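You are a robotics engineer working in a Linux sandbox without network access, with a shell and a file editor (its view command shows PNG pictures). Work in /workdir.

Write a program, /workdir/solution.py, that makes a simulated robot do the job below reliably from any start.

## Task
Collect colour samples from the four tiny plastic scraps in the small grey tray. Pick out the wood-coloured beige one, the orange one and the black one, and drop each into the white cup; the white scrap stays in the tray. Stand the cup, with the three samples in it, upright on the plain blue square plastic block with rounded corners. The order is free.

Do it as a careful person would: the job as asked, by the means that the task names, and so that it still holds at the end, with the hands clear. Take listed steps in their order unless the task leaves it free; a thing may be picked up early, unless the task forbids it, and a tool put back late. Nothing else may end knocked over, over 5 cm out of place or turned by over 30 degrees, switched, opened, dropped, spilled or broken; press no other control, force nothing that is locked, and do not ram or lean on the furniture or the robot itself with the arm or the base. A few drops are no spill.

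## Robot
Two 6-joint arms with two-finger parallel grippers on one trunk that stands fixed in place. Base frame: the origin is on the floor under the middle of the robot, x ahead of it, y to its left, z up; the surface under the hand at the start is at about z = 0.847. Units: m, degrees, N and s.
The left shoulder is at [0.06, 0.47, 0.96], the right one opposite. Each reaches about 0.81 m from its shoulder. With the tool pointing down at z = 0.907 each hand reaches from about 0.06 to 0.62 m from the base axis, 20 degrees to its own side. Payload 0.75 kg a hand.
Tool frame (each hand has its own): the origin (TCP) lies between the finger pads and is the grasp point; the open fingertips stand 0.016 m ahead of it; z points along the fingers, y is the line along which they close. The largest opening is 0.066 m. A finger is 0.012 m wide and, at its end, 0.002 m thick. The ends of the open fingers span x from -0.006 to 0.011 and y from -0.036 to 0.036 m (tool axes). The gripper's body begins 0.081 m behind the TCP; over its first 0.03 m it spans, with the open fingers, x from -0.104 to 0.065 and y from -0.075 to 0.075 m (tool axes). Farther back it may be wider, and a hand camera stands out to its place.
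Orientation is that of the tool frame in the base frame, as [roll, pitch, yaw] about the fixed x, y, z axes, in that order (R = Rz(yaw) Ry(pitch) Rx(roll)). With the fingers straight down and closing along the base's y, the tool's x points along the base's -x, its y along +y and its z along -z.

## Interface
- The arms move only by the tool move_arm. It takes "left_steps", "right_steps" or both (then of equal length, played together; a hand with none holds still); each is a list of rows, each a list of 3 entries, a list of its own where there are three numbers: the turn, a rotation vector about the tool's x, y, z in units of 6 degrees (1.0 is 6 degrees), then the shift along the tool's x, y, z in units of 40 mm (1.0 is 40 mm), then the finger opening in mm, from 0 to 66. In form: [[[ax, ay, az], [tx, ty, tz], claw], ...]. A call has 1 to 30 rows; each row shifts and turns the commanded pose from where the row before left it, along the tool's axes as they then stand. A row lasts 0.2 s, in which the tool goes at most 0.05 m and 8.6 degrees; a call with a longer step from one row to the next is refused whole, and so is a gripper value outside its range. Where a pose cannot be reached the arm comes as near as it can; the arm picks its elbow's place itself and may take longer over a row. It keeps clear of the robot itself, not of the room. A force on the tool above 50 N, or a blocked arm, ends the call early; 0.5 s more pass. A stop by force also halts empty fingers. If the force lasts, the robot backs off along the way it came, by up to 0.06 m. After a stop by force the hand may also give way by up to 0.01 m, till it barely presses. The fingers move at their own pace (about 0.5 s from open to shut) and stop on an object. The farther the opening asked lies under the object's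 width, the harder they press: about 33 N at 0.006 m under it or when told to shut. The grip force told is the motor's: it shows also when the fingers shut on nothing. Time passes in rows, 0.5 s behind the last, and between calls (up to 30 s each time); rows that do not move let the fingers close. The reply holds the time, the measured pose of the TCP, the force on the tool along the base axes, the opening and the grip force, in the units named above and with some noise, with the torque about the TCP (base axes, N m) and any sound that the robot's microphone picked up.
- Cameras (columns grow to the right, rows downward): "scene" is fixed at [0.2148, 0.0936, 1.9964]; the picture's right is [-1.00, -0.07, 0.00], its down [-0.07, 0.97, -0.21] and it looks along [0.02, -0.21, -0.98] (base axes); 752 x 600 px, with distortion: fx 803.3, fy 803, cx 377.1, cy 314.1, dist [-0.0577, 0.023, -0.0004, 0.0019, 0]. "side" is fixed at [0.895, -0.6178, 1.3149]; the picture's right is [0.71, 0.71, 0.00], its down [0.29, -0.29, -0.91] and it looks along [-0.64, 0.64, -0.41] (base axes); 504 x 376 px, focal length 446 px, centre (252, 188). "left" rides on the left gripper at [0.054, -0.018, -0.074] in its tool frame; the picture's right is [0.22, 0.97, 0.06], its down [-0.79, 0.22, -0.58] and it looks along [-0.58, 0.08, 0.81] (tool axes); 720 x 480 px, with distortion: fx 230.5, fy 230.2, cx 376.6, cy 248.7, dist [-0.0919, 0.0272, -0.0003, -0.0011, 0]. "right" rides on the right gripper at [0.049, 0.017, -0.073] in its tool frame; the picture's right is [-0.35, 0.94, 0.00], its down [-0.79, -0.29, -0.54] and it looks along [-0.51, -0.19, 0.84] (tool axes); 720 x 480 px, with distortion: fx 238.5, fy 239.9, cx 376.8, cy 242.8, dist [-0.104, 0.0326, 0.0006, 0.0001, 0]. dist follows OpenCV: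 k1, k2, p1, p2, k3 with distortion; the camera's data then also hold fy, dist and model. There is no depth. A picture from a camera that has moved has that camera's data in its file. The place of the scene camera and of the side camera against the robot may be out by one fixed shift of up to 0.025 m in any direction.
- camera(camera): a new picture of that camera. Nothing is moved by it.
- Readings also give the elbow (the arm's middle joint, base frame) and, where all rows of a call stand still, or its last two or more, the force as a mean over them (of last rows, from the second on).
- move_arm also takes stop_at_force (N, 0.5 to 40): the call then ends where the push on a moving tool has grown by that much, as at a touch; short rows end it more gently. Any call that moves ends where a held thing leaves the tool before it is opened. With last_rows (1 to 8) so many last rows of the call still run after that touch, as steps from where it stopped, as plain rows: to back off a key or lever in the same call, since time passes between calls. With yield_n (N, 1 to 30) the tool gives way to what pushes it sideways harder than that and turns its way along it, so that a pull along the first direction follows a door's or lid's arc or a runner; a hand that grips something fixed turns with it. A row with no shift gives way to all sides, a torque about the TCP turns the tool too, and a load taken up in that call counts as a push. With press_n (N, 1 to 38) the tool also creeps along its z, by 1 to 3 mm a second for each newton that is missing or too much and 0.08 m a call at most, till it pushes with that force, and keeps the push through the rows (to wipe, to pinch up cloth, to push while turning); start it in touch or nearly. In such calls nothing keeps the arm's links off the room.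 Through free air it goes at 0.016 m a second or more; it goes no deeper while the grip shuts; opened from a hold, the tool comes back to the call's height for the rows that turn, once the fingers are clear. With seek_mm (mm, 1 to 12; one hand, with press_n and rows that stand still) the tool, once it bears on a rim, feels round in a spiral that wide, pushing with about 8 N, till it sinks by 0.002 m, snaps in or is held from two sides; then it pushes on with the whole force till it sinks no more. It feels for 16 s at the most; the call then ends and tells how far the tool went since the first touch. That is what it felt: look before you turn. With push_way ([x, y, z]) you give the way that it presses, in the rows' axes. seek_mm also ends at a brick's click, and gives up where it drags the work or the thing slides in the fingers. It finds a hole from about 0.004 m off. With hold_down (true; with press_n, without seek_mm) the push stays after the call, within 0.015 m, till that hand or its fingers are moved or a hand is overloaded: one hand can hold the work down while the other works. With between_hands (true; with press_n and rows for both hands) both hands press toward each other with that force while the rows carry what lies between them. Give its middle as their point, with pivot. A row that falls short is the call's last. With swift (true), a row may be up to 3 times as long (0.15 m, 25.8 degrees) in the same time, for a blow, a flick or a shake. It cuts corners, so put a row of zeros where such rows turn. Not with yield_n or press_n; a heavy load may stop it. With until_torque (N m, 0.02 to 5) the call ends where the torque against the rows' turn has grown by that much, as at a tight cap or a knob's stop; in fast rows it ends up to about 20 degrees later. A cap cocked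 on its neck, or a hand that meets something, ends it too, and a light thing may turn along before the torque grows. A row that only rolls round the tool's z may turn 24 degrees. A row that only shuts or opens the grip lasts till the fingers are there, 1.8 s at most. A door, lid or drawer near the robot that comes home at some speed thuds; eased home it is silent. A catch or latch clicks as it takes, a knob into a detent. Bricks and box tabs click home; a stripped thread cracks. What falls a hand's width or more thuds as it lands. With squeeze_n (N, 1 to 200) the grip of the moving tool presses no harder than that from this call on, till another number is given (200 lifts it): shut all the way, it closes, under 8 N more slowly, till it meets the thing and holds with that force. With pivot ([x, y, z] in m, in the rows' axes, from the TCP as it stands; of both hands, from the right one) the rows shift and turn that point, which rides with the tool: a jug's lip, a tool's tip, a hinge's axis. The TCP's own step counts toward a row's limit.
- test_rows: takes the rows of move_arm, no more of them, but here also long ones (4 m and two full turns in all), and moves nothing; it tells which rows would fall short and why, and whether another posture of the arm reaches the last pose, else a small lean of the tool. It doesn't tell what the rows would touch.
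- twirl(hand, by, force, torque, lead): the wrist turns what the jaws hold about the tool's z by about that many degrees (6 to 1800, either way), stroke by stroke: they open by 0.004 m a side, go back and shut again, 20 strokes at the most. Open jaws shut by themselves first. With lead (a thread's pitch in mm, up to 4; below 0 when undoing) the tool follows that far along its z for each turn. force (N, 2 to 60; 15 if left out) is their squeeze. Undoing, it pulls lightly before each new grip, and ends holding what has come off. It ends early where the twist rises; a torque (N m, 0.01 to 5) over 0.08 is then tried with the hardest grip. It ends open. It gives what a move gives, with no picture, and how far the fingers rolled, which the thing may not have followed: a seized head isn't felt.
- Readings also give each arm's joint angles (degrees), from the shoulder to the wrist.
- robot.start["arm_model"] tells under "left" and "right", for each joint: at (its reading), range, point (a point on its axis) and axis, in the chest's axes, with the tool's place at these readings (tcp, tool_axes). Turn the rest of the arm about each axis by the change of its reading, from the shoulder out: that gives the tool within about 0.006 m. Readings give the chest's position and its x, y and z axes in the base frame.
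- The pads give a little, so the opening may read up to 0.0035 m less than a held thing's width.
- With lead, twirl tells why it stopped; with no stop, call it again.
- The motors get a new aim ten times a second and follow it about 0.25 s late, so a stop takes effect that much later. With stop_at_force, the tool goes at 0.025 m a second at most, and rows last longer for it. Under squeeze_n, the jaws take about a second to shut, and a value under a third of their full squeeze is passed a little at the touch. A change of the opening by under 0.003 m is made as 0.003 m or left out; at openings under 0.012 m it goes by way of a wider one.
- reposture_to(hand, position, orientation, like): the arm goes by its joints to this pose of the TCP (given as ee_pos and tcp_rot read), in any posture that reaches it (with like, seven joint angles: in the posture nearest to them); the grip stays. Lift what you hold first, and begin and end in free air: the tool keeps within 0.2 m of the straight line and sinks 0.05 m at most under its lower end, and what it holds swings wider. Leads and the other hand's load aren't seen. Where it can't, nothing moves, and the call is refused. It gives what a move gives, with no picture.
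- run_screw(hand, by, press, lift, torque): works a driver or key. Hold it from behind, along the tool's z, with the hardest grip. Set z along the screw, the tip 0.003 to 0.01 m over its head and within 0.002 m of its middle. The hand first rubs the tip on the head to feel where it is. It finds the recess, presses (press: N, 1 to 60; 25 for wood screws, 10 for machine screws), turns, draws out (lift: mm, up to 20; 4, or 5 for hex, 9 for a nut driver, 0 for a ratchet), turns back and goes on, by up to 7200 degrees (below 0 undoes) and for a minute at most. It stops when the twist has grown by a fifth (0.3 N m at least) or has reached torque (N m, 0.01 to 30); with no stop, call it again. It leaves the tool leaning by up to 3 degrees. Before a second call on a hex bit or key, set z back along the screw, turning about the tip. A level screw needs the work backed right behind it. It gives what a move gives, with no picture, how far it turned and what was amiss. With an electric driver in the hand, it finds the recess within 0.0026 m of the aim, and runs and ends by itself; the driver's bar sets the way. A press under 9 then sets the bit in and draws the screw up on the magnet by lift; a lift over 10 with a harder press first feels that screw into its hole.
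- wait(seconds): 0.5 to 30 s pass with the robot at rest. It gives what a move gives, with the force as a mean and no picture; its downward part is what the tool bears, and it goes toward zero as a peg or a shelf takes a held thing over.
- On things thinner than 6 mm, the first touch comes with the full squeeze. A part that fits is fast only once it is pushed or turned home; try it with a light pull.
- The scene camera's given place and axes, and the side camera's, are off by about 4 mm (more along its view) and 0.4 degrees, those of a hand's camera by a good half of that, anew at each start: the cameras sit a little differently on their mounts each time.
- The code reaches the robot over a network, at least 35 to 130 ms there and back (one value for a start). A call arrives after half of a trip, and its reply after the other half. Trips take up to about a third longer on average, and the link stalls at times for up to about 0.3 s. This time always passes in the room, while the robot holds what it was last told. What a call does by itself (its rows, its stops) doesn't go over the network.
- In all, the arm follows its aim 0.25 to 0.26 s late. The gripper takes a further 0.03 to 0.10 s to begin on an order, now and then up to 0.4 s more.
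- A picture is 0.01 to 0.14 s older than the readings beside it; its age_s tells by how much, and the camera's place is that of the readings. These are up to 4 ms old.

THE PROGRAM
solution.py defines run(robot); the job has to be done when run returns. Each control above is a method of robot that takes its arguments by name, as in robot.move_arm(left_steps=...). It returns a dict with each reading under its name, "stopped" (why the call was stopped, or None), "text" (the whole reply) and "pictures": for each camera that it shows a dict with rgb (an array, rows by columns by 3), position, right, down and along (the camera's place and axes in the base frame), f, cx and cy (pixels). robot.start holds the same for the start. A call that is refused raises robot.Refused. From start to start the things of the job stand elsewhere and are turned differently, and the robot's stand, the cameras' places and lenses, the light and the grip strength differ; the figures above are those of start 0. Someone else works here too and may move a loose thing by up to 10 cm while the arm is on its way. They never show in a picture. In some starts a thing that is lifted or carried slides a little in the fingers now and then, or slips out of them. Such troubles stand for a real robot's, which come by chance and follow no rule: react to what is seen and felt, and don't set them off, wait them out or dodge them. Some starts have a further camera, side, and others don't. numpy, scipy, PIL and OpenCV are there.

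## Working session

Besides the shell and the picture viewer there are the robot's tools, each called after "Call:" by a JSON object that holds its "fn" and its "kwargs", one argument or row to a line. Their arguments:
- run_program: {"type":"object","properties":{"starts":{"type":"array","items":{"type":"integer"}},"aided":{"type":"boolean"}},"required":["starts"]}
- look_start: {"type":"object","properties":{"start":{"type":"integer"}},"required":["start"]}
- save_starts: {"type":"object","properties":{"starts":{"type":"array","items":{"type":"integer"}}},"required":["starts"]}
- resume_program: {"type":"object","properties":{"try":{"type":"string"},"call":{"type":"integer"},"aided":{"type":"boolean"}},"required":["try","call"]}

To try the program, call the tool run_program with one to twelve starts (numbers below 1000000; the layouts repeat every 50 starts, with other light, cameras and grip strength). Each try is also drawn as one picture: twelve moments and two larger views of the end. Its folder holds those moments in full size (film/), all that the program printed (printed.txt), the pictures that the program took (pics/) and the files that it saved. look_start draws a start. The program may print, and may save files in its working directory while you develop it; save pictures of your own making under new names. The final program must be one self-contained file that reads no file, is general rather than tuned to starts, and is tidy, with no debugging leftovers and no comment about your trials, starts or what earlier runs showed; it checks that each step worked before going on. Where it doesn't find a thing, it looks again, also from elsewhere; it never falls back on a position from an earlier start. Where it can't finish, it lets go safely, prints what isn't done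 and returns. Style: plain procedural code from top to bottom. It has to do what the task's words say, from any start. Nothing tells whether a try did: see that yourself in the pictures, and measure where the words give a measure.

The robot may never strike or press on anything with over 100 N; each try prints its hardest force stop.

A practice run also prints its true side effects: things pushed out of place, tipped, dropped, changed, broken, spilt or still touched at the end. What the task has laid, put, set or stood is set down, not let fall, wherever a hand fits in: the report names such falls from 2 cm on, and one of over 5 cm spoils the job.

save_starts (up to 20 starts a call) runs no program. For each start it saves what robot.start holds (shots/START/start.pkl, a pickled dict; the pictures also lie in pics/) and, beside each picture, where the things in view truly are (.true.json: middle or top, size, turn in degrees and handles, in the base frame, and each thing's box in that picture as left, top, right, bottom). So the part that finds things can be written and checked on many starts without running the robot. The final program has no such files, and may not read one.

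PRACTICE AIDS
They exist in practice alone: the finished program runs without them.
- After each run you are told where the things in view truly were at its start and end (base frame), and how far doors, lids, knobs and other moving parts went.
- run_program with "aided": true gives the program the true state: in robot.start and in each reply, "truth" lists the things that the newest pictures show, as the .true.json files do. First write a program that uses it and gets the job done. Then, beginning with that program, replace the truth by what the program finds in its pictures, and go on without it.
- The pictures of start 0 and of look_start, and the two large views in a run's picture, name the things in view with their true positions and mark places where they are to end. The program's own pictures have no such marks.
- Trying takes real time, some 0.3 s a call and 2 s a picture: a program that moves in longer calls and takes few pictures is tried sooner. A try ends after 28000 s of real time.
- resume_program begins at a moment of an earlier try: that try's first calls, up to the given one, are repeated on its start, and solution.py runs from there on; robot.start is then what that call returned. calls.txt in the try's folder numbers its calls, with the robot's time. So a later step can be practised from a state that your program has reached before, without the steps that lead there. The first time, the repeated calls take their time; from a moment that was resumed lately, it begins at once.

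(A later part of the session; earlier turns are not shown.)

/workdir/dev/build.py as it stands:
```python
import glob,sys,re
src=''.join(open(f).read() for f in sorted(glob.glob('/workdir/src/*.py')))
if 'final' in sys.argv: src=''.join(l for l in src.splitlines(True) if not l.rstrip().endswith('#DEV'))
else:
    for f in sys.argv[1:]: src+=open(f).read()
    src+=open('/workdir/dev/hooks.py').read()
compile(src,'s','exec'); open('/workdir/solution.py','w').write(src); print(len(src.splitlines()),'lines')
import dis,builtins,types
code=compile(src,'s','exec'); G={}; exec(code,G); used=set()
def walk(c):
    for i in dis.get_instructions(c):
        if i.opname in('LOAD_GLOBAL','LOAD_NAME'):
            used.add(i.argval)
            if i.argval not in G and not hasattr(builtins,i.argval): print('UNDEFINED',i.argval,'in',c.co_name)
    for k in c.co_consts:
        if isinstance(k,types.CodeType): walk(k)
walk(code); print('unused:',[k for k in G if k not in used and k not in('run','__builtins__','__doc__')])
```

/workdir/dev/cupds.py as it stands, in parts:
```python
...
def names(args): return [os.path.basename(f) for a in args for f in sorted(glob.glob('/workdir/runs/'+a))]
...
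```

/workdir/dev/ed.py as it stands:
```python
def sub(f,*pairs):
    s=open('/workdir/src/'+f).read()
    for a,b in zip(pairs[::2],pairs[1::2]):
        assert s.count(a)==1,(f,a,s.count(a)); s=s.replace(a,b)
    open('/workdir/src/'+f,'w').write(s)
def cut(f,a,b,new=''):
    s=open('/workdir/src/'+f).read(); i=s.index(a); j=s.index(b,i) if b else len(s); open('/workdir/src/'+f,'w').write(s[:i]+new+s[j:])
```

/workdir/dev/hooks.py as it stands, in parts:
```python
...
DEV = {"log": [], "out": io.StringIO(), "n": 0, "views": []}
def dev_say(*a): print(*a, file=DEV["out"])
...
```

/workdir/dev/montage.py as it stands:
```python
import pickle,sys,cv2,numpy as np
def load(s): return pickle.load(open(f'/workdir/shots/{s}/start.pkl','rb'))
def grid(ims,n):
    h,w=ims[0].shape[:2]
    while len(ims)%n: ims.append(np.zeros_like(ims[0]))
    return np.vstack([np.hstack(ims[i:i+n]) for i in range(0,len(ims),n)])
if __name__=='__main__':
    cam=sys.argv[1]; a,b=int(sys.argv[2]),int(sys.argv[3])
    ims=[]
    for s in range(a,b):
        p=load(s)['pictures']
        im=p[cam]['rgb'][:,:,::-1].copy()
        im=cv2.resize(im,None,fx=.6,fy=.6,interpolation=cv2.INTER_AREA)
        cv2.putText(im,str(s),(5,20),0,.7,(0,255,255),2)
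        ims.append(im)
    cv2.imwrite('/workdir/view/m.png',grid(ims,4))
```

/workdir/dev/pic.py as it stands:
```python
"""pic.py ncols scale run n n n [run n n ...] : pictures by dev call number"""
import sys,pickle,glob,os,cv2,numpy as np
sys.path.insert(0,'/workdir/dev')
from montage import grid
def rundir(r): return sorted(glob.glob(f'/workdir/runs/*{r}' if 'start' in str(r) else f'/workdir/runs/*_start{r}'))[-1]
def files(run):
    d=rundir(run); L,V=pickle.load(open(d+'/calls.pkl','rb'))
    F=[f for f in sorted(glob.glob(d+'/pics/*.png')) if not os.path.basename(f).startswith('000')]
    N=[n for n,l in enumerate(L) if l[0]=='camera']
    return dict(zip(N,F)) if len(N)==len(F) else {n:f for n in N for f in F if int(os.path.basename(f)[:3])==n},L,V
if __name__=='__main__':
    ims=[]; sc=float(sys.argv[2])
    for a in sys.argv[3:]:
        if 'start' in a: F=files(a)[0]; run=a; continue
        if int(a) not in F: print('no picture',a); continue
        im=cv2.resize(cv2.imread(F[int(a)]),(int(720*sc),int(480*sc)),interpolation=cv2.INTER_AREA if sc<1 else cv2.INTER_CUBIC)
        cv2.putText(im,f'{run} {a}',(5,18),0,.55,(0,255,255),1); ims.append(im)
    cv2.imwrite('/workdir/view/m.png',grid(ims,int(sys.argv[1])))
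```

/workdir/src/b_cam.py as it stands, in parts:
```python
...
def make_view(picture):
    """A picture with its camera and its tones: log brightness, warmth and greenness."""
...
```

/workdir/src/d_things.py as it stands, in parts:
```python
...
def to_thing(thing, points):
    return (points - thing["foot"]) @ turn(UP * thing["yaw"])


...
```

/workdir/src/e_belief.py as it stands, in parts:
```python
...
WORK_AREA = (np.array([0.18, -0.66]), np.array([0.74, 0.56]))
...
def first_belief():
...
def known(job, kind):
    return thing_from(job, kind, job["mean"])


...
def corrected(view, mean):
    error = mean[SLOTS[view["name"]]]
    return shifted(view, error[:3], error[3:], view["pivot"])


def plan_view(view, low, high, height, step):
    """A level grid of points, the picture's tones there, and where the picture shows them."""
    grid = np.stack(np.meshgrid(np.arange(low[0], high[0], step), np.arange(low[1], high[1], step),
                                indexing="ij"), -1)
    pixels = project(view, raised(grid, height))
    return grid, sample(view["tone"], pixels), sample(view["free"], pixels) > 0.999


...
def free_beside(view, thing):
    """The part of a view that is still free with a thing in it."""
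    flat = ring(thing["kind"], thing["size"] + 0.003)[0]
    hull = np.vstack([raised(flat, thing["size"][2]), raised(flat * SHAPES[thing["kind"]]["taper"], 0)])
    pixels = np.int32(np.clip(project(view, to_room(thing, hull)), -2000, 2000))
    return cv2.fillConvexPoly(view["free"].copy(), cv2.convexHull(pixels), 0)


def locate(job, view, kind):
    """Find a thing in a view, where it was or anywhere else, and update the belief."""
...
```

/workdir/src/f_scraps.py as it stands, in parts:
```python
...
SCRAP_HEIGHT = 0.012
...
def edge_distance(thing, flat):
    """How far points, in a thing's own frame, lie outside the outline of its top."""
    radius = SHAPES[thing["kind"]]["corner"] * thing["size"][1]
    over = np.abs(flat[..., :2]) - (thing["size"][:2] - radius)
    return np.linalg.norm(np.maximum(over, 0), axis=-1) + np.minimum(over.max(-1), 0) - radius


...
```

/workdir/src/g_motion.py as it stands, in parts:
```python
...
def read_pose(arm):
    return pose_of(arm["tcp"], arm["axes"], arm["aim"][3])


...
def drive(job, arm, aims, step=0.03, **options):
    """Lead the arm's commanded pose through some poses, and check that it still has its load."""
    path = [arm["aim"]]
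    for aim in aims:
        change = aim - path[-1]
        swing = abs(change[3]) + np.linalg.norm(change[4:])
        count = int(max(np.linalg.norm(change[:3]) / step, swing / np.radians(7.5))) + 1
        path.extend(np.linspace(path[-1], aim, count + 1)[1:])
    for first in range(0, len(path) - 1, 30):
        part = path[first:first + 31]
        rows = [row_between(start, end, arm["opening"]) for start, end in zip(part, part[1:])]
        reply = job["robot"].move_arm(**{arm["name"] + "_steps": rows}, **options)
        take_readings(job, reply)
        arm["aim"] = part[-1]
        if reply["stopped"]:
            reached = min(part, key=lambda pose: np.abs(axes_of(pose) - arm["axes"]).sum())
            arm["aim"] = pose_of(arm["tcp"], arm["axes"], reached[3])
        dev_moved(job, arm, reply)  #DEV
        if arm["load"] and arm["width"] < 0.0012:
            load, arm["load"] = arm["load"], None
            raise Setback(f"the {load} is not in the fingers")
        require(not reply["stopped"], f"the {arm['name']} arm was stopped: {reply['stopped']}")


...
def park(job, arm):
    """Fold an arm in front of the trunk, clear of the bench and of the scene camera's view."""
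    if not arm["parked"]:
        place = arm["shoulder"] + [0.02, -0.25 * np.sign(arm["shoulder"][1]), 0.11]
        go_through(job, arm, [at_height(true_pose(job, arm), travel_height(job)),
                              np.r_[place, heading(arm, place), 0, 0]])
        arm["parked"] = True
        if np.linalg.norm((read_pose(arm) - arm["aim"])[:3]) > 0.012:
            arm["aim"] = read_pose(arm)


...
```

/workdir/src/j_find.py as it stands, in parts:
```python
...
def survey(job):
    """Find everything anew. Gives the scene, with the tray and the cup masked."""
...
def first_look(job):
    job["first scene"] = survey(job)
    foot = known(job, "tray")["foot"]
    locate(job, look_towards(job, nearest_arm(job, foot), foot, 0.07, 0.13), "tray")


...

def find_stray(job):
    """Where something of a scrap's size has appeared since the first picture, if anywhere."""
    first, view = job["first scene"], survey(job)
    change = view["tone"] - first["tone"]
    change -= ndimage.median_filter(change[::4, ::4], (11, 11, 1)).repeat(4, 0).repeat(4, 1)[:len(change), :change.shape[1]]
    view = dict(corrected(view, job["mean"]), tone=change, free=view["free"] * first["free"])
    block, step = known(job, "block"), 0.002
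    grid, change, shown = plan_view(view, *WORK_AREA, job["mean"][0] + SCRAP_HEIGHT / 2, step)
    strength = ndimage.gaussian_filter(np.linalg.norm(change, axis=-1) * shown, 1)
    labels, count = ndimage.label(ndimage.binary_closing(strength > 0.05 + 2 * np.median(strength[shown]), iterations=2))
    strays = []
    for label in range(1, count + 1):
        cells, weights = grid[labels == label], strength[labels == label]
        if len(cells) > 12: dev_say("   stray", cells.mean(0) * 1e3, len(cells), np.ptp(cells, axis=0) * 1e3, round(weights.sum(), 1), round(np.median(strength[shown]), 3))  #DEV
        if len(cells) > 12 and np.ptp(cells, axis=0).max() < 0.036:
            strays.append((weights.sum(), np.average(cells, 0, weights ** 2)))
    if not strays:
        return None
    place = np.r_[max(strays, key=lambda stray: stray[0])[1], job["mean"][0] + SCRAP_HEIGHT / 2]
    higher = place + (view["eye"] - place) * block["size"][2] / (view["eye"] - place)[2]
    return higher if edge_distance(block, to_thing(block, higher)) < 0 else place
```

```bash
cd /workdir/dev && grep -o "stopped in row.*" ../runs/014_start4/dev.txt | cut -c1-500; python3 - <<'EOF'
from common import *
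from pic import files
F,L,V=files('014_start4')
a,b=[cv2.imread(F[n]) for n in (3,90)]
t=[make_view(dict(L[3][2]['pictures']['scene'],rgb=i[:,:,::-1]))['tone'] for i in (a,b)]
d=np.uint8(np.clip(np.linalg.norm(t[1]-t[0],axis=-1)*600,0,255)); d=cv2.cvtColor(d,cv2.COLOR_GRAY2BGR)
h=cv2.resize(cv2.imread(F[113]),(900,600))
cv2.imwrite('/workdir/view/m.png',np.hstack([b[:,:450],d[:,:450],h[:,150:750]]))
EOF
```

```text
stopped in row 16 (left hand): the held thing left the tool; the commanded pose is now the measured one heard: thud stopped in row 16 (left hand): the held thing left the tool; the commanded pose is now the measured one
```

View /workdir/view/m.png

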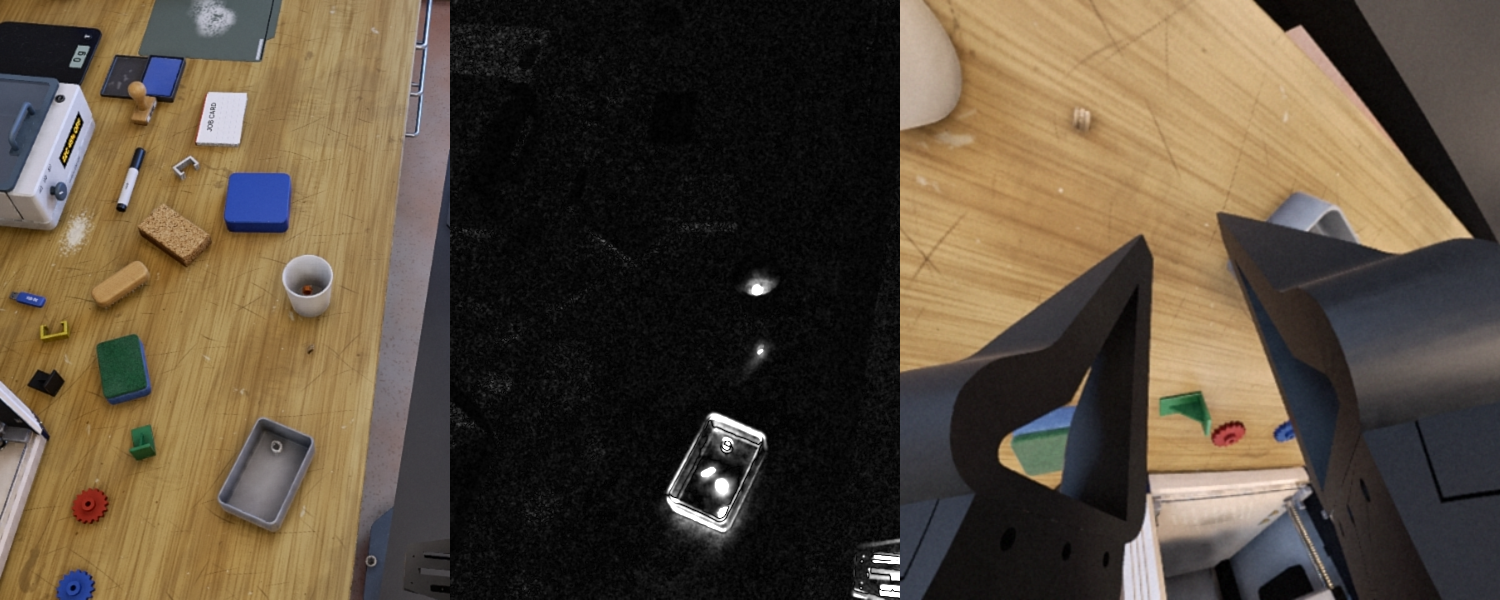

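```bash
cd /workdir/dev && python3 - <<'EOF'
from ed import *
cut('j_find.py','def find_stray',None,'''def new_spots(before, view, height):
    """A level grid, and how much a spot of a scrap's size stands out at each cell as new."""
    view = dict(view, tone=view["tone"] - before["tone"], free=view["free"] * before["free"])
    grid, change, shown = plan_view(view, *WORK_AREA, height, 0.002)
    change = np.linalg.norm(change - np.median(change[shown], 0), axis=-1) * shown
    around = np.float32(np.abs(np.hypot(*np.mgrid[-17:18, -17:18]) - 13) < 4)
    nearby = cv2.filter2D(change, -1, around) / np.maximum(cv2.filter2D(np.float32(shown), -1, around), 1)
    return grid, ndimage.gaussian_filter(change, 1.2) - 3 * nearby


def find_stray(job):
    """Where a scrap has come to lie on the bench or the block, if the scene camera shows one."""
    view = corrected(survey(job), job["mean"])
    block, height = known(job, "block"), job["mean"][0] + SCRAP_HEIGHT / 2
    grid, spots = new_spots(job["first scene"], view, height)
    nearness = 1 / (1 + (np.linalg.norm(grid - job["let go at"][:2], axis=-1) / 0.12) ** 2)
    best = np.unravel_index(((spots - 0.08) * nearness).argmax(), spots.shape)
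    dev_say("   stray", grid[best] * 1e3, round(spots[best], 2), round(nearness[best], 2))  #DEV
    if spots[best] < 0.08 or nearness[best] < 0.1:
        return None
    place = np.r_[grid[best], height]
    higher = place + (view["eye"] - place) * block["size"][2] / (view["eye"] - place)[2]
    return higher if edge_distance(block, to_thing(block, higher)) < 0 else place
''')
sub('g_motion.py','''        if np.linalg.norm((read_pose(arm) - arm["aim"])[:3]) > 0.012:
            arm["aim"] = read_pose(arm)
''','','''        if arm["load"] and arm["width"]''','''        if arm["load"] and arm["width"] > 0.0012 or reply["stopped"]:
            job["let go at"] = arm["tcp"]
        if arm["load"] and arm["width"]''')
sub('j_find.py','''    foot = known(job, "tray")["foot"]
''','''    foot = job["let go at"] = known(job, "tray")["foot"]
''')
EOF
cat > stray.py <<'EOF'
from cupds import *
def scenes(run):
    F,L,V=files(run); T={}
    for n,(name,kw,r) in enumerate(L):
        for t in r.get('truth',[]):
            if 'centre' in t and 'foot_top_z' in t: T[t['name']]=t
        if kw.get('camera')=='scene': yield n,dict(make_view(dict(r['pictures']['scene'],rgb=cv2.imread(F[n])[:,:,::-1])),name='scene')
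dev_located=dev_say=lambda *a:None
import common; common.dev_located=common.dev_say=dev_say
for run in names(sys.argv[1:]):
    S=list(scenes(run)); mean,cov=first_belief(); job=dict(mean=mean,cov=cov,seen=set()); out=[]
    for n,v in [S[0]]+S[1:][-3:]:
        v['pivot']=v['eye']; v['cup']=None
        ok=[locate(job,v,k) for k in (('block','cup','tray') if not out else ('cup','tray'))]
        for k in ('cup','tray'): v['free']=free_beside(corrected(v,job['mean']),known(job,k))
        out.append(v)
        if len(out)>1:
            g,s=new_spots(out[0],corrected(v,job['mean']),job['mean'][0]+.006); b=np.unravel_index(s.argmax(),s.shape)
            print(run,n,ok,g[b]*1e3,'%.2f'%s[b])
EOF
python3 stray.py 014_start4 012_start2 013_start9 013_start10 013_start27 013_start4
```

```text
014_start4 90 [True, True] [ 358. -134.] 0.52
014_start4 103 [True, True] [ 358. -134.] 0.51
014_start4 111 [True, True] [ 358. -136.] 0.51
012_start2 88 [True, True] [ 674. -224.] 0.24
013_start9 72 [False, True] [404. 456.] 0.69
013_start9 93 [True, True] [416. 500.] 0.12
013_start10 89 [True, True] [340.  98.] 0.03
013_start27 87 [True, True] [350.  26.] 0.06
013_start4 96 [True, False] [206. 212.] 0.62
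013_start4 122 [True, False] [454.  88.] 0.71
013_start4 187 [True, True] [420. 136.] 0.14
```

```bash
cd /workdir/dev && python3 - <<'EOF'
from ed import *
sub('g_motion.py','''        if arm["load"] and arm["width"] > 0.0012 or reply["stopped"]:
            job["let go at"] = arm["tcp"]
''','')
sub('j_find.py','foot = job["let go at"] = known','foot = known',
'''    nearness = 1 / (1 + (np.linalg.norm(grid - job["let go at"][:2], axis=-1) / 0.12) ** 2)
    best = np.unravel_index(((spots - 0.08) * nearness).argmax(), spots.shape)
    dev_say("   stray", grid[best] * 1e3, round(spots[best], 2), round(nearness[best], 2))  #DEV
    if spots[best] < 0.08 or nearness[best] < 0.1:
''','''    route = np.linspace(known(job, "tray")["foot"][:2], known(job, "cup")["foot"][:2], 10)
    spots /= 1 + (np.linalg.norm(grid[..., None, :] - route, axis=-1).min(-1) / 0.2) ** 4
    best = np.unravel_index(spots.argmax(), spots.shape)
    dev_say("   stray", grid[best] * 1e3, round(spots[best], 2))  #DEV
    if spots[best] < 0.13:
''')
EOF
cd ..; python3 dev/build.py; cat > dev/sum.py <<'EOF'
"""summary of runs: setbacks, scores, truth jumps"""
import sys,glob,pickle,numpy as np,re
for d in sorted((f for a in sys.argv[1:] for f in glob.glob(f'/workdir/runs/{a}*')),key=lambda f:(f.split('_')[0],int(f.split('start')[1]))):
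    t=open(d+'/dev.txt').read(); L=t.split('\n')
    sc=lambda k:[float(x) for x in re.findall(r'(?:left|right) sees %s \S+ score (\S+)'%k,t)] or [9]
    miss=[[float(x) for x in m.split()] for m in re.findall(r'ease miss \[(.*)\]\n[^\n]* grip<',t)]
    over=min(float(m.split()[2]) for m in re.findall(r'ease miss \[(.*)\]',t))
    print(d.split('/')[-1],'min tray %.2f cup %.2f block %.2f'%tuple(min(sc(k)) for k in ('tray','cup','block')),'free',t.count('free left'),'search',t.count('<search'),'cost',' '.join(re.findall(r'chose \S+ \S+ (\d+)',t)),'grips',' '.join(re.findall(r' grip<.* w(\S+) ',t)),'miss',' '.join('%.0f/%.0f'%(np.hypot(*m[:2]),m[2]) for m in miss),'over',over)
    for i,l in enumerate(L):
        if l.startswith(('SETBACK','Traceback')): print('    ',L[i-1][:170]); print('    ',l[:150])
EOF
```

```text
1317 lines
unused: ['time']
```

Call:
{"fn": "run_program", "kwargs": {
  "starts": [7,13,14,17,8,28,29,31,32,35],
  "aided": true
}}

```text
start 7: the program ran to its end; ended at 173 s after 115 calls; force stops 0; side effects: none; picture: runs/015_start7/film.png
truly, at the start (base frame, m): purge scrap middle [0.337, 0.159, 0.854], turned -62.0 degrees; desiccant cup middle [0.476, -0.078, 0.884], turned 33.0 degrees; purge scrap middle [0.341, 0.097, 0.854], turned -32.0 degrees; purge scrap middle [0.364, 0.14, 0.854], turned -83.0 degrees; weighing riser top [0.482, -0.263, 0.872], turned 134.0 degrees; scrap tray middle [0.343, 0.113, 0.868], turned -96.0 degrees; purge scrap middle [0.348, 0.068, 0.854], turned -96.0 degrees; weighing riser middle [0.482, -0.263, 0.858], turned 138.0 degrees; sponge middle [0.589, -0.094, 0.86]; printed gear middle [0.589, 0.099, 0.852], turned -96.0 degrees; nail brush middle [0.629, -0.211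, 0.861], turned -144.0 degrees
truly, at the end (base frame, m): purge scrap middle [0.481, -0.264, 0.883], turned -59.0 degrees; desiccant cup middle [0.482, -0.26, 0.913], turned 13.0 degrees; weighing riser top [0.482, -0.263, 0.872], turned 134.0 degrees; scrap tray middle [0.342, 0.114, 0.868], turned -95.0 degrees; purge scrap middle [0.347, 0.069, 0.854], turned -95.0 degrees
truly, parts that move: printer nine screen turns from -12 (shut) to 25 (open) degrees: -0 at the start, -0 to -0 on the way, -0 at the end; dryer heat dial turns from -50 (shut) to 50 (open) degrees: -50 at the start, -50 to -50 on the way, -50 at the end
Done.

start 13: the program ran to its end; ended at 552 s after 353 calls; force stops 0; side effects: none; picture: runs/015_start13/film.png
truly, at the start (base frame, m): purge scrap middle [0.504, 0.227, 0.869], turned -49.0 degrees; desiccant cup middle [0.538, 0.004, 0.894], turned 8.0 degrees; purge scrap middle [0.518, 0.154, 0.869], turned -117.0 degrees; purge scrap middle [0.53, 0.193, 0.869], turned -123.0 degrees; weighing riser top [0.452, -0.103, 0.888], turned 77.0 degrees; weighing riser middle [0.452, -0.103, 0.874], turned 81.0 degrees; scrap tray middle [0.539, 0.181, 0.881], turned -85.0 degrees; purge scrap middle [0.553, 0.139, 0.869], turned -85.0 degrees; sponge middle [0.62, -0.042, 0.875]; printed gear middle [0.663, 0.134, 0.867], turned -116.0 degrees
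truly, at the end (base frame, m): purge scrap middle [0.449, -0.114, 0.899], turned -88.0 degrees; desiccant cup middle [0.452, -0.107, 0.923], turned 2.0 degrees; purge scrap middle [0.462, -0.121, 0.897], turned 153.0 degrees; purge scrap middle [0.435, -0.108, 0.899], turned -1.0 degrees; weighing riser top [0.452, -0.103, 0.888], turned 77.0 degrees; weighing riser middle [0.452, -0.103, 0.874], turned 81.0 degrees
truly, parts that move: printer nine bed slides from -220 (shut) to 24 (open) mm: -120 at the start, -120 to -120 on the way, -120 at the end
Setback: the beige scrap is not in the fingers
Setback: the tray does not show under the hand
Setback: the beige scrap is not in the fingers
Setback: the tray does not show under the hand
Setback: the beige scrap is not in the fingers
Setback: the black scrap is not in the fingers
Setback: the beige scrap is not in the fingers
Setback: the tray does not show under the hand
Setback: the tray does not show under the hand
Done.

start 14: the program ran to its end; ended at 152 s after 106 calls; force stops 0; side effects: none; picture: runs/015_start14/film.png
truly, at the start (base frame, m): purge scrap middle [0.449, 0.15, 0.864], turned -8.0 degrees; desiccant cup middle [0.402, -0.049, 0.893], turned -94.0 degrees; purge scrap middle [0.4, 0.161, 0.864], turned 141.0 degrees; purge scrap middle [0.409, 0.122, 0.864], turned -146.0 degrees; weighing riser top [0.307, -0.259, 0.882], turned 166.0 degrees; scrap tray middle [0.419, 0.114, 0.875], turned -101.0 degrees; purge scrap middle [0.42, 0.069, 0.864], turned -101.0 degrees; weighing riser middle [0.307, -0.259, 0.868], turned 170.0 degrees; nail brush middle [0.568, -0.106, 0.872], turned -83.0 degrees; printed bracket middle [0.607, 0.135, 0.873], turned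 -5.0 degrees; sponge middle [0.6, 0.016, 0.871]
truly, at the end (base frame, m): purge scrap middle [0.31, -0.28, 0.894], turned -19.0 degrees; desiccant cup middle [0.31, -0.261, 0.921], turned -105.0 degrees; purge scrap middle [0.326, -0.271, 0.893], turned 65.0 degrees; purge scrap middle [0.305, -0.251, 0.894], turned -176.0 degrees; weighing riser top [0.307, -0.259, 0.882], turned 166.0 degrees; weighing riser middle [0.307, -0.259, 0.868], turned 170.0 degrees; scrap tray middle [0.421, 0.123, 0.875], turned -100.0 degrees; purge scrap middle [0.421, 0.076, 0.864], turned -100.0 degrees
Done.

start 17: the program ran to its end; ended at 147 s after 103 calls; force stops 0; side effects: none; picture: runs/015_start17/film.png
truly, at the start (base frame, m): purge scrap middle [0.405, 0.119, 0.862], turned 58.0 degrees; desiccant cup middle [0.475, -0.036, 0.89], turned -90.0 degrees; purge scrap middle [0.349, 0.121, 0.862], turned -5.0 degrees; purge scrap middle [0.367, 0.185, 0.862], turned -154.0 degrees; weighing riser top [0.294, -0.269, 0.88], turned 53.0 degrees; scrap tray middle [0.379, 0.126, 0.874], turned -95.0 degrees; purge scrap middle [0.385, 0.082, 0.862], turned -95.0 degrees; weighing riser middle [0.294, -0.269, 0.866], turned 57.0 degrees; printed bracket middle [0.522, 0.133, 0.873], turned -8.0 degrees; printed gear middle [0.531, 0.198, 0.86], turned -20.0 degrees; printed gear middle [0.586, 0.301, 0.86], turned -133.0 degrees; sponge middle [0.569, -0.09, 0.869]; printer nine screen middle [0.652, 0.31, 1.31], turned to -0.0 degrees (shut -12.0, open 25.0); sanding block middle [0.548, -0.31, 0.867], turned -70.0 degrees; printer nine lamp key middle [0.704, 0.15, 1.309], slid to -0.0 (shut 0.0, open 0.002)
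truly, at the end (base frame, m): desiccant cup middle [0.291, -0.269, 0.918], turned -97.0 degrees; purge scrap middle [0.301, -0.253, 0.892], turned 80.0 degrees; purge scrap middle [0.296, -0.272, 0.89], turned 107.0 degrees; weighing riser top [0.294, -0.269, 0.88], turned 53.0 degrees; weighing riser middle [0.294, -0.269, 0.866], turned 57.0 degrees; scrap tray middle [0.378, 0.128, 0.874], turned -95.0 degrees; purge scrap middle [0.385, 0.083, 0.862], turned -95.0 degrees
truly, parts that move: printer nine screen turns from -12 (shut) to 25 (open) degrees: -0 at the start, -0 to -0 on the way, -0 at the end; printer nine lamp key slides from 0 (shut) to 2 (open) mm: -0 at the start, -0 to -0 on the way, -0 at the end
Done.

start 8: the program ran to its end; ended at 142 s after 108 calls; force stops 0; side effects: none; picture: runs/015_start8/film.png
truly, at the start (base frame, m): purge scrap middle [0.436, 0.232, 0.861], turned -18.0 degrees; desiccant cup middle [0.405, -0.015, 0.889], turned -89.0 degrees; purge scrap middle [0.468, 0.212, 0.861], turned 109.0 degrees; purge scrap middle [0.445, 0.18, 0.861], turned 68.0 degrees; weighing riser top [0.343, -0.18, 0.882], turned -75.0 degrees; weighing riser middle [0.343, -0.18, 0.867], turned -71.0 degrees; scrap tray middle [0.463, 0.192, 0.873], turned -87.0 degrees; purge scrap middle [0.475, 0.15, 0.861], turned -87.0 degrees; printed bracket middle [0.615, -0.024, 0.872], turned -2.0 degrees; sponge middle [0.624, -0.188, 0.868]
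truly, at the end (base frame, m): purge scrap middle [0.353, -0.191, 0.894], turned -19.0 degrees; desiccant cup middle [0.342, -0.178, 0.92], turned -99.0 degrees; purge scrap middle [0.36, -0.173, 0.894], turned 22.0 degrees; purge scrap middle [0.33, -0.18, 0.893], turned -85.0 degrees; weighing riser top [0.343, -0.18, 0.882], turned -75.0 degrees; weighing riser middle [0.343, -0.18, 0.867], turned -71.0 degrees; scrap tray middle [0.462, 0.197, 0.873], turned -88.0 degrees
Done.

start 28: the program ran to its end; ended at 157 s after 112 calls; force stops 0; side effects: none; picture: runs/015_start28/film.png
truly, at the start (base frame, m): purge scrap middle [0.451, 0.083, 0.851], turned 73.0 degrees; desiccant cup middle [0.405, -0.05, 0.88], turned 17.0 degrees; purge scrap middle [0.468, 0.108, 0.851], turned -157.0 degrees; purge scrap middle [0.421, 0.142, 0.851], turned 115.0 degrees; weighing riser top [0.42, -0.197, 0.873], turned -50.0 degrees; scrap tray middle [0.451, 0.099, 0.863], turned -91.0 degrees; weighing riser middle [0.42, -0.197, 0.857], turned -46.0 degrees; purge scrap middle [0.46, 0.056, 0.851], turned -91.0 degrees; printed bracket middle [0.57, -0.197, 0.86], turned 29.0 degrees; printed gear middle [0.586, 0.014, 0.849], turned 72.0 degrees
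truly, at the end (base frame, m): purge scrap middle [0.407, -0.183, 0.883], turned -59.0 degrees; desiccant cup middle [0.422, -0.195, 0.912], turned 5.0 degrees; purge scrap middle [0.438, -0.19, 0.883], turned -36.0 degrees; purge scrap middle [0.407, -0.205, 0.884], turned 116.0 degrees; weighing riser top [0.421, -0.196, 0.873], turned -50.0 degrees; weighing riser middle [0.421, -0.196, 0.857], turned -46.0 degrees; scrap tray middle [0.449, 0.1, 0.863], turned -92.0 degrees
Done.

start 29: the program ran to its end; ended at 152 s after 104 calls; force stops 0; side effects: none; picture: runs/015_start29/film.png
truly, at the start (base frame, m): purge scrap middle [0.431, -0.101, 0.849], turned -85.0 degrees; desiccant cup middle [0.406, 0.037, 0.876], turned 24.0 degrees; purge scrap middle [0.481, -0.115, 0.849], turned -35.0 degrees; purge scrap middle [0.422, -0.151, 0.849], turned 26.0 degrees; weighing riser top [0.367, 0.279, 0.868], turned -174.0 degrees; scrap tray middle [0.469, -0.119, 0.861], turned 2.0 degrees; weighing riser middle [0.367, 0.279, 0.854], turned -170.0 degrees; purge scrap middle [0.514, -0.107, 0.849], turned 2.0 degrees; printed bracket middle [0.537, 0.072, 0.859], turned -25.0 degrees; nail brush middle [0.613, -0.259, 0.857], turned -165.0 degrees; printed gear middle [0.54, 0.24, 0.848], turned -45.0 degrees; sponge middle [0.611, -0.06, 0.856]; printed gear middle [0.587, 0.123, 0.848], turned -9.0 degrees
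truly, at the end (base frame, m): purge scrap middle [0.384, 0.278, 0.879], turned -28.0 degrees; desiccant cup middle [0.368, 0.278, 0.904], turned 44.0 degrees; purge scrap middle [0.35, 0.276, 0.879], turned 92.0 degrees; purge scrap middle [0.366, 0.287, 0.879], turned -111.0 degrees; weighing riser top [0.367, 0.279, 0.868], turned -174.0 degrees; weighing riser middle [0.367, 0.279, 0.854], turned -170.0 degrees
truly, parts that move: printer nine screen turns from -12 (shut) to 25 (open) degrees: -0 at the start, -0 to -0 on the way, -0 at the end
Done.

start 31: the program ran to its end; ended at 167 s after 113 calls; force stops 0; side effects: none; picture: runs/015_start31/film.png
truly, at the start (base frame, m): purge scrap middle [0.443, 0.171, 0.851], turned -33.0 degrees; desiccant cup middle [0.561, -0.022, 0.88], turned 132.0 degrees; purge scrap middle [0.408, 0.181, 0.851], turned 91.0 degrees; purge scrap middle [0.433, 0.137, 0.851], turned -29.0 degrees; weighing riser top [0.499, -0.264, 0.871], turned 73.0 degrees; scrap tray middle [0.435, 0.139, 0.862], turned -89.0 degrees; purge scrap middle [0.446, 0.097, 0.851], turned -89.0 degrees; weighing riser middle [0.499, -0.264, 0.856], turned 77.0 degrees; printed gear middle [0.574, 0.174, 0.849], turned -74.0 degrees; printed bracket middle [0.651, 0.047, 0.861], turned -3.0 degrees
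truly, at the end (base frame, m): purge scrap middle [0.505, -0.269, 0.883], turned 31.0 degrees; desiccant cup middle [0.491, -0.258, 0.91], turned 128.0 degrees; purge scrap middle [0.506, -0.248, 0.882], turned 81.0 degrees; purge scrap middle [0.488, -0.276, 0.883], turned -24.0 degrees; weighing riser top [0.499, -0.264, 0.871], turned 73.0 degrees; scrap tray middle [0.423, 0.148, 0.862], turned -89.0 degrees; purge scrap middle [0.436, 0.105, 0.851], turned -89.0 degrees
truly, parts that move: printer nine bed slides from -220 (shut) to 24 (open) mm: -120 at the start, -120 to -120 on the way, -120 at the end; dryer heat dial turns from -50 (shut) to 50 (open) degrees: -50 at the start, -50 to -50 on the way, -50 at the end
Done.

start 32: the program ran to its end; ended at 142 s after 107 calls; force stops 0; side effects: none; picture: runs/015_start32/film.png
truly, at the start (base frame, m): purge scrap middle [0.373, 0.213, 0.864], turned 18.0 degrees; desiccant cup middle [0.45, 0.005, 0.892], turned 108.0 degrees; purge scrap middle [0.388, 0.251, 0.864], turned 65.0 degrees; purge scrap middle [0.362, 0.287, 0.864], turned 93.0 degrees; weighing riser top [0.438, -0.186, 0.882], turned -58.0 degrees; scrap tray middle [0.39, 0.241, 0.876], turned -89.0 degrees; purge scrap middle [0.401, 0.195, 0.864], turned -89.0 degrees; weighing riser middle [0.438, -0.186, 0.868], turned -54.0 degrees; printed gear middle [0.556, 0.213, 0.862], turned -106.0 degrees; sponge middle [0.628, -0.182, 0.87]; printed bracket middle [0.649, -0.03, 0.873], turned -23.0 degrees
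truly, at the end (base frame, m): purge scrap middle [0.442, -0.202, 0.892], turned -27.0 degrees; desiccant cup middle [0.437, -0.185, 0.92], turned 95.0 degrees; purge scrap middle [0.436, -0.167, 0.893], turned 49.0 degrees; purge scrap middle [0.453, -0.175, 0.893], turned -50.0 degrees; weighing riser top [0.438, -0.186, 0.882], turned -58.0 degrees; scrap tray middle [0.388, 0.243, 0.876], turned -89.0 degrees; purge scrap middle [0.399, 0.197, 0.864], turned -89.0 degrees; weighing riser middle [0.438, -0.186, 0.868], turned -54.0 degrees
Done.

start 35: the program ran to its end; ended at 149 s after 109 calls; force stops 0; side effects: none; picture: runs/015_start35/film.png
truly, at the start (base frame, m): purge scrap middle [0.393, -0.138, 0.865], turned 115.0 degrees; desiccant cup middle [0.427, 0.056, 0.89], turned 73.0 degrees; purge scrap middle [0.427, -0.142, 0.865], turned 179.0 degrees; purge scrap middle [0.404, -0.191, 0.865], turned -3.0 degrees; weighing riser top [0.377, 0.302, 0.882], turned -92.0 degrees; scrap tray middle [0.421, -0.181, 0.877], turned -80.0 degrees; weighing riser middle [0.377, 0.302, 0.868], turned -88.0 degrees; purge scrap middle [0.438, -0.222, 0.865], turned -80.0 degrees; printed gear middle [0.542, 0.219, 0.863], turned -75.0 degrees; sponge middle [0.604, -0.098, 0.87]; printed bracket middle [0.643, 0.032, 0.874], turned -23.0 degrees
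truly, at the end (base frame, m): purge scrap middle [0.38, 0.294, 0.893], turned 63.0 degrees; desiccant cup middle [0.378, 0.297, 0.919], turned 89.0 degrees; purge scrap middle [0.366, 0.309, 0.893], turned 84.0 degrees; purge scrap middle [0.368, 0.282, 0.895], turned 148.0 degrees; weighing riser top [0.377, 0.302, 0.882], turned -92.0 degrees; weighing riser middle [0.377, 0.302, 0.868], turned -88.0 degrees; scrap tray middle [0.417, -0.177, 0.877], turned -77.0 degrees; purge scrap middle [0.436, -0.218, 0.865], turned -77.0 degrees
Done.
```

```bash
cd /workdir && python3 dev/sum.py 015
```

```text
015_start7 min tray 0.45 cup 0.57 block 0.86 free 0 search 0 cost 1 0 2 grips 14.1 14.1 14.2 3.4 miss 0/-1 1/1 0/1 1/3 over -16.7
015_start8 min tray 0.45 cup 0.59 block 0.89 free 0 search 0 cost 0 0 9 grips 16.1 15.2 17.3 3.5 miss 1/1 0/-2 0/-0 1/-7 over -12.7
015_start13 min tray 0.28 cup 0.62 block 0.71 free 9 search 0 cost 0 0 15 24 22 27 25 48 48 40 54 55 27 35 37 56 30 70 67 grips 14.3 13.9 5.6 0.0 11.1 8.8 4.9 5.1 15.3 miss 1/1 1/1 1/0 2/-1 1/-1 1/-0 0/0 0/-3 1/-4 over -19.3
      68 t118 l go_through<lift_scrap<take_from_tray [517, 225, 74, -85, -11, -2] lag [-3.  -2.8 -9.3] F [-19, 7, -8] w0.0 g8 
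     SETBACK the beige scrap is not in the fingers
      94   left sees tray 0/3 score 0.41 m0.50 v0.68 c19 [539.4 176.9 863.9] -85 [67.  47.9 41.3] err [ 2.1  3.3 -1.4 -0.1 -1.4 -2.2]
     SETBACK the tray does not show under the hand
     131 t210 l grip<lift_scrap<take_from_tray [505, 226, 8, 4, -4, 17] lag [-0.1 -1.9 -7.9] F [1, 0, -2] w0.0 g6 
     SETBACK the beige scrap is not in the fingers
     138   left sees tray 2/3 score 0.34 m0.56 v0.46 c9 [535.9 182.  864. ] -86 [67.  47.9 41.2] err [-0.7  5.2 -6.5  0.4 -1.3 -2.4]
     SETBACK the tray does not show under the hand
     175 t275 l go_through<lift_scrap<take_from_tray [505, 212, 84, 5, -2, 19] lag [ 0.4 -2.5  0.8] F [-28, 20, -9] w0.0 g4 
     SETBACK the beige scrap is not in the fingers
     210 t326 l go_through<lift_scrap<take_from_tray [502, 224, 86, -6, -8, 13] lag [-0.1 -1.5  2.4] F [-30, 18, -9] w0.0 g21 
     SETBACK the black scrap is not in the fingers
     247 t372 l go_through<lift_scrap<take_from_tray [508, 227, 81, -27, -7, 13] lag [ 1.  -1.8 -0.8] F [-27, 17, -9] w0.0 g13 
     SETBACK the beige scrap is not in the fingers
     278   left sees tray 0/3 score 0.37 m0.57 v0.35 c6 [530.2 188.6 862.6] -86 [67.2 48.  41.1] err [ 6.3  1.  -7.9  1.8 -0.9 -2.7]
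     SETBACK the tray does not show under the hand
     344   left sees tray 2/3 score 0.28 m0.46 v0.61 c6 [520.4 195.1 863.5] -84 [67.  47.9 40.6] err [ 3.2 -3.  -1.6  2.1 -3.5 -3.2]
     SETBACK the tray does not show under the hand
015_start14 min tray 0.74 cup 0.53 block 0.78 free 0 search 0 cost 0 4 7 grips 14.3 15.0 16.1 9.1 miss 1/0 0/-0 0/1 1/-9 over -25.3
015_start17 min tray 0.50 cup 0.65 block 0.83 free 0 search 0 cost 0 0 3 grips 13.9 13.3 15.2 3.4 miss 1/-0 2/1 2/1 1/-3 over -19.7
015_start28 min tray 0.58 cup 0.65 block 0.87 free 0 search 0 cost 0 0 10 grips 13.3 13.7 15.6 9.9 miss 1/-1 1/-0 1/1 0/-5 over -24.3
015_start29 min tray 0.51 cup 0.63 block 0.83 free 0 search 0 cost 0 2 27 grips 13.6 13.3 14.7 2.8 miss 0/-0 1/0 1/0 0/1 over -19.8
015_start31 min tray 0.26 cup 0.54 block 0.86 free 0 search 0 cost 0 1 14 grips 15.2 15.2 16.0 5.0 miss 1/0 1/2 1/1 0/2 over -15.9
015_start32 min tray 0.54 cup 0.68 block 0.85 free 0 search 0 cost 0 0 12 grips 13.8 13.4 18.7 8.0 miss 0/-0 0/-1 0/0 1/1 over -23.2
015_start35 min tray 0.20 cup 0.73 block 0.79 free 0 search 0 cost 0 3 17 grips 15.4 16.8 18.5 9.1 miss 2/1 0/-0 0/2 0/-3 over -8.9
```

```bash
cd /workdir && wc -l src/* && cat src/a_head* src/b_cam* src/c_fingers*
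```

```text
   17 src/a_head.py
  101 src/b_cam.py
   47 src/c_fingers.py
   71 src/d_things.py
  191 src/e_belief.py
   86 src/f_scraps.py
  182 src/g_motion.py
   43 src/h_look.py
  198 src/i_plan.py
  121 src/j_find.py
  226 src/k_run.py
 1283 total
"""Put the beige, orange and black scraps into the cup and stand the cup on the blue block."""
import cv2
import numpy as np
from scipy import ndimage
from scipy.spatial.transform import Rotation

UP = np.array([0.0, 0.0, 1.0])
SAMPLES = ("beige", "black", "orange")


class Setback(Exception):
    """A step did not work out."""


def require(condition, trouble):
    if not condition:
        raise Setback(trouble)


# ---------------------------------------------------------------- pictures

def turn(rotvec):
    return Rotation.from_rotvec(rotvec).as_matrix()


def unit(v):
    return v / np.maximum(np.linalg.norm(v, axis=-1, keepdims=True), 1e-12)


def make_view(picture):
    """A picture with its camera and its tones: log brightness, warmth and greenness."""
    rgb = np.asarray(picture["rgb"], np.float32)
    red, green, blue = cv2.split(np.log(cv2.GaussianBlur(rgb, (0, 0), 0.7) + 10))
    axes = np.array([picture["right"], picture["down"], picture["along"]], float)
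    return {"tone": cv2.merge([(red + green + blue) / 3, red - blue, green - (red + blue) / 2]),
            "free": np.ones(rgb.shape[:2], np.float32),
            "eye": np.array(picture["position"], float),
            "axes": Rotation.from_matrix(axes).as_matrix(),
            "focal": np.array([picture["f"], picture.get("fy", picture["f"])], float),
            "centre": np.array([picture["cx"], picture["cy"]], float),
            "dist": np.array(picture.get("dist", np.zeros(5)), float)}


def distort(view, x, y):
    k1, k2, p1, p2, k3 = view["dist"]
    x, y = np.clip(x, -30, 30), np.clip(y, -30, 30)
    r2 = np.minimum(x * x + y * y, 9.0)
    gain = 1 + r2 * (k1 + r2 * (k2 + r2 * k3)) + 2 * (p1 * y + p2 * x)
    return np.stack([x * gain + p2 * r2, y * gain + p1 * r2], -1)


def project(view, points):
    q = (points - view["eye"]) @ view["axes"].T
    depth = np.maximum(q[..., 2], 1e-4)
    return distort(view, q[..., 0] / depth, q[..., 1] / depth) * view["focal"] + view["centre"]


def sample(image, pixels):
    grid = np.float32(pixels).reshape(len(pixels), -1, 2)
    return cv2.remap(image, grid, None, cv2.INTER_LINEAR).reshape(pixels.shape[:-1] + image.shape[2:])


def shifted(view, shift, rotvec, pivot):
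    """The view with its camera turned about the pivot and then shifted."""
    rot = turn(rotvec)
    return dict(view, eye=pivot + rot @ (view["eye"] - pivot) + shift, axes=view["axes"] @ rot.T)


def edge_strength(view, pixels, normals, contrast, offsets):
    """How well the tone steps across the normals suit the expected contrast, from 0 to 1.

    A contrast is three weights: brighter inside, cooler inside, and any step in brightness.
    """
    line = pixels[:, None] + offsets[:, None] * normals[:, None]
    inside, outside = line - normals[:, None], line + normals[:, None]
    step = sample(view["tone"], inside) - sample(view["tone"], outside)
    clear = np.minimum(sample(view["free"], inside), sample(view["free"], outside)) > 0.999
    raw = (contrast[:, :1] * step[..., 0] - contrast[:, 1:2] * step[..., 1]
           + contrast[:, 2:] * np.abs(step[..., 0]))
    raw = np.maximum(raw, 0) * clear
    return raw / (raw + 0.15)


def fit_edges(model, guess, mean, information, reaches):
    """Pull a model's outline onto the picture's edges, against a Gaussian prior.

    model(values, like) gives the view, the outline's points, points just outside them and
    their contrasts; like fixes which points are visible. Gives the values, their information,
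    the share of the visible outline that lies on edges and the share that is visible.
    """
    values = np.array(guess, float)
    for reach in reaches:
        view, points, beyond, contrast = model(values, values)
        pixels = project(view, points)
        normals = unit(project(view, beyond) - pixels)
        offsets = np.linspace(-reach, reach, 4 * int(np.ceil(reach)) + 1)
        strength = edge_strength(view, pixels, normals, contrast, offsets)
        votes = ndimage.uniform_filter1d(strength, 3, axis=0) * np.exp(-0.5 * (offsets / reach) ** 2)
        peak = votes.argmax(1)
        near = np.abs(offsets - offsets[peak][:, None]) < 1.3
        best = (strength * near).max(1)
        pull = np.maximum(strength - 0.75 * best[:, None], 0) * near + 1e-9
        gap = pull @ offsets / pull.sum(1)
        slopes = []
        for nudge in np.eye(len(values)) * 1e-5:
            moved = project(*model(values + nudge, values)[:2])
            slopes.append(((moved - pixels) * normals).sum(1) / 1e-5)
        slopes = np.array(slopes).T
        visible = sample(view["free"], pixels) > 0.999
        change = np.zeros(len(values))
        for scale in (reach, reach / 2, reach / 3, reach / 4):
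            miss = gap - slopes @ change
            weight = 0.6 * np.minimum(best, 0.5) * visible / (1 + (miss / max(scale, 0.6)) ** 2) ** 2
            total = information + slopes.T @ (slopes * weight[:, None])
            change = np.linalg.solve(total, slopes.T @ (weight * gap) + information @ (mean - values))
        values += change
    on_edge = visible & (np.abs(gap - slopes @ change) < 1.0) & (best > 0.25)
    return values, total, on_edge.sum() / max(visible.sum(), 1), visible.mean()


# ---------------------------------------------------------------- fingers

TIP = np.array([0.0033, 0.0, 0.016])    # middle of the fingertips in the tool frame


def finger_edge(back, side, opening, camera_side, outer):
    """Points on one long edge of a wedge-shaped finger, so far back from its tip."""
    x = 0.0078 + 0.206 * back if camera_side else -0.0009 - 0.355 * back
    if camera_side:
        x = x + np.clip(back - 0.054, 0, 0.008)
    y = np.minimum(0.0018 + 0.427 * back, 0.028) if outer else 0.095 * back - 0.0001
    return np.stack([x, side * (opening / 2 + y), TIP[2] - back], -1)


def find_camera_mount(view, opening, mean, information):
    """Correct a hand camera's place in the tool frame by the outline of the fingers."""
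    back = np.linspace(0.001, 0.046, 16)
    lines = []
    for side in (-1, 1):
        lines += [finger_edge(back, side, opening, True, True),
                  finger_edge(back, side, opening, False, False),
                  np.linspace([0, side * opening / 2, 0.0144], [0.006, side * opening / 2, 0.0144], 5)]
    points = np.vstack(lines)
    along = np.vstack([np.tile(unit(line[-1] - line[0]), (len(line), 1)) for line in lines])
    core = np.sign(points) * [0, opening / 2 + 0.005, 0] + [0.002, 0, -0.005]
    outward = unit(np.cross(along, points - view["eye"]))
    outward *= np.sign(((points - core) * outward).sum(1))[:, None]
    contrast = np.tile([-1.0, 0, 0], (len(points), 1))

    def model(values, _):
        return shifted(view, values[:3], values[3:], view["eye"]), points, points + 1e-3 * outward, contrast

    return fit_edges(model, mean, mean, information, (20, 12, 8, 5, 3, 2))


def mask_fingers(view, opening):
    """Mark what the fingers hide in a view that is given in the tool frame."""
    hidden = np.zeros(view["free"].shape, np.uint8)
    for side in (-1, 1):
        for start in np.arange(0, 0.075, 0.005):
            back = np.array([start, start + 0.005])
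            corners = np.vstack([finger_edge(back, side, opening, a, b) for a in (0, 1) for b in (0, 1)])
            pixels = np.int32(np.clip(project(view, corners), -2000, 2000))
            cv2.fillConvexPoly(hidden, cv2.convexHull(pixels), 1)
    view["free"] = np.float32(1 - cv2.dilate(hidden, np.ones((7, 7), np.uint8)))
```

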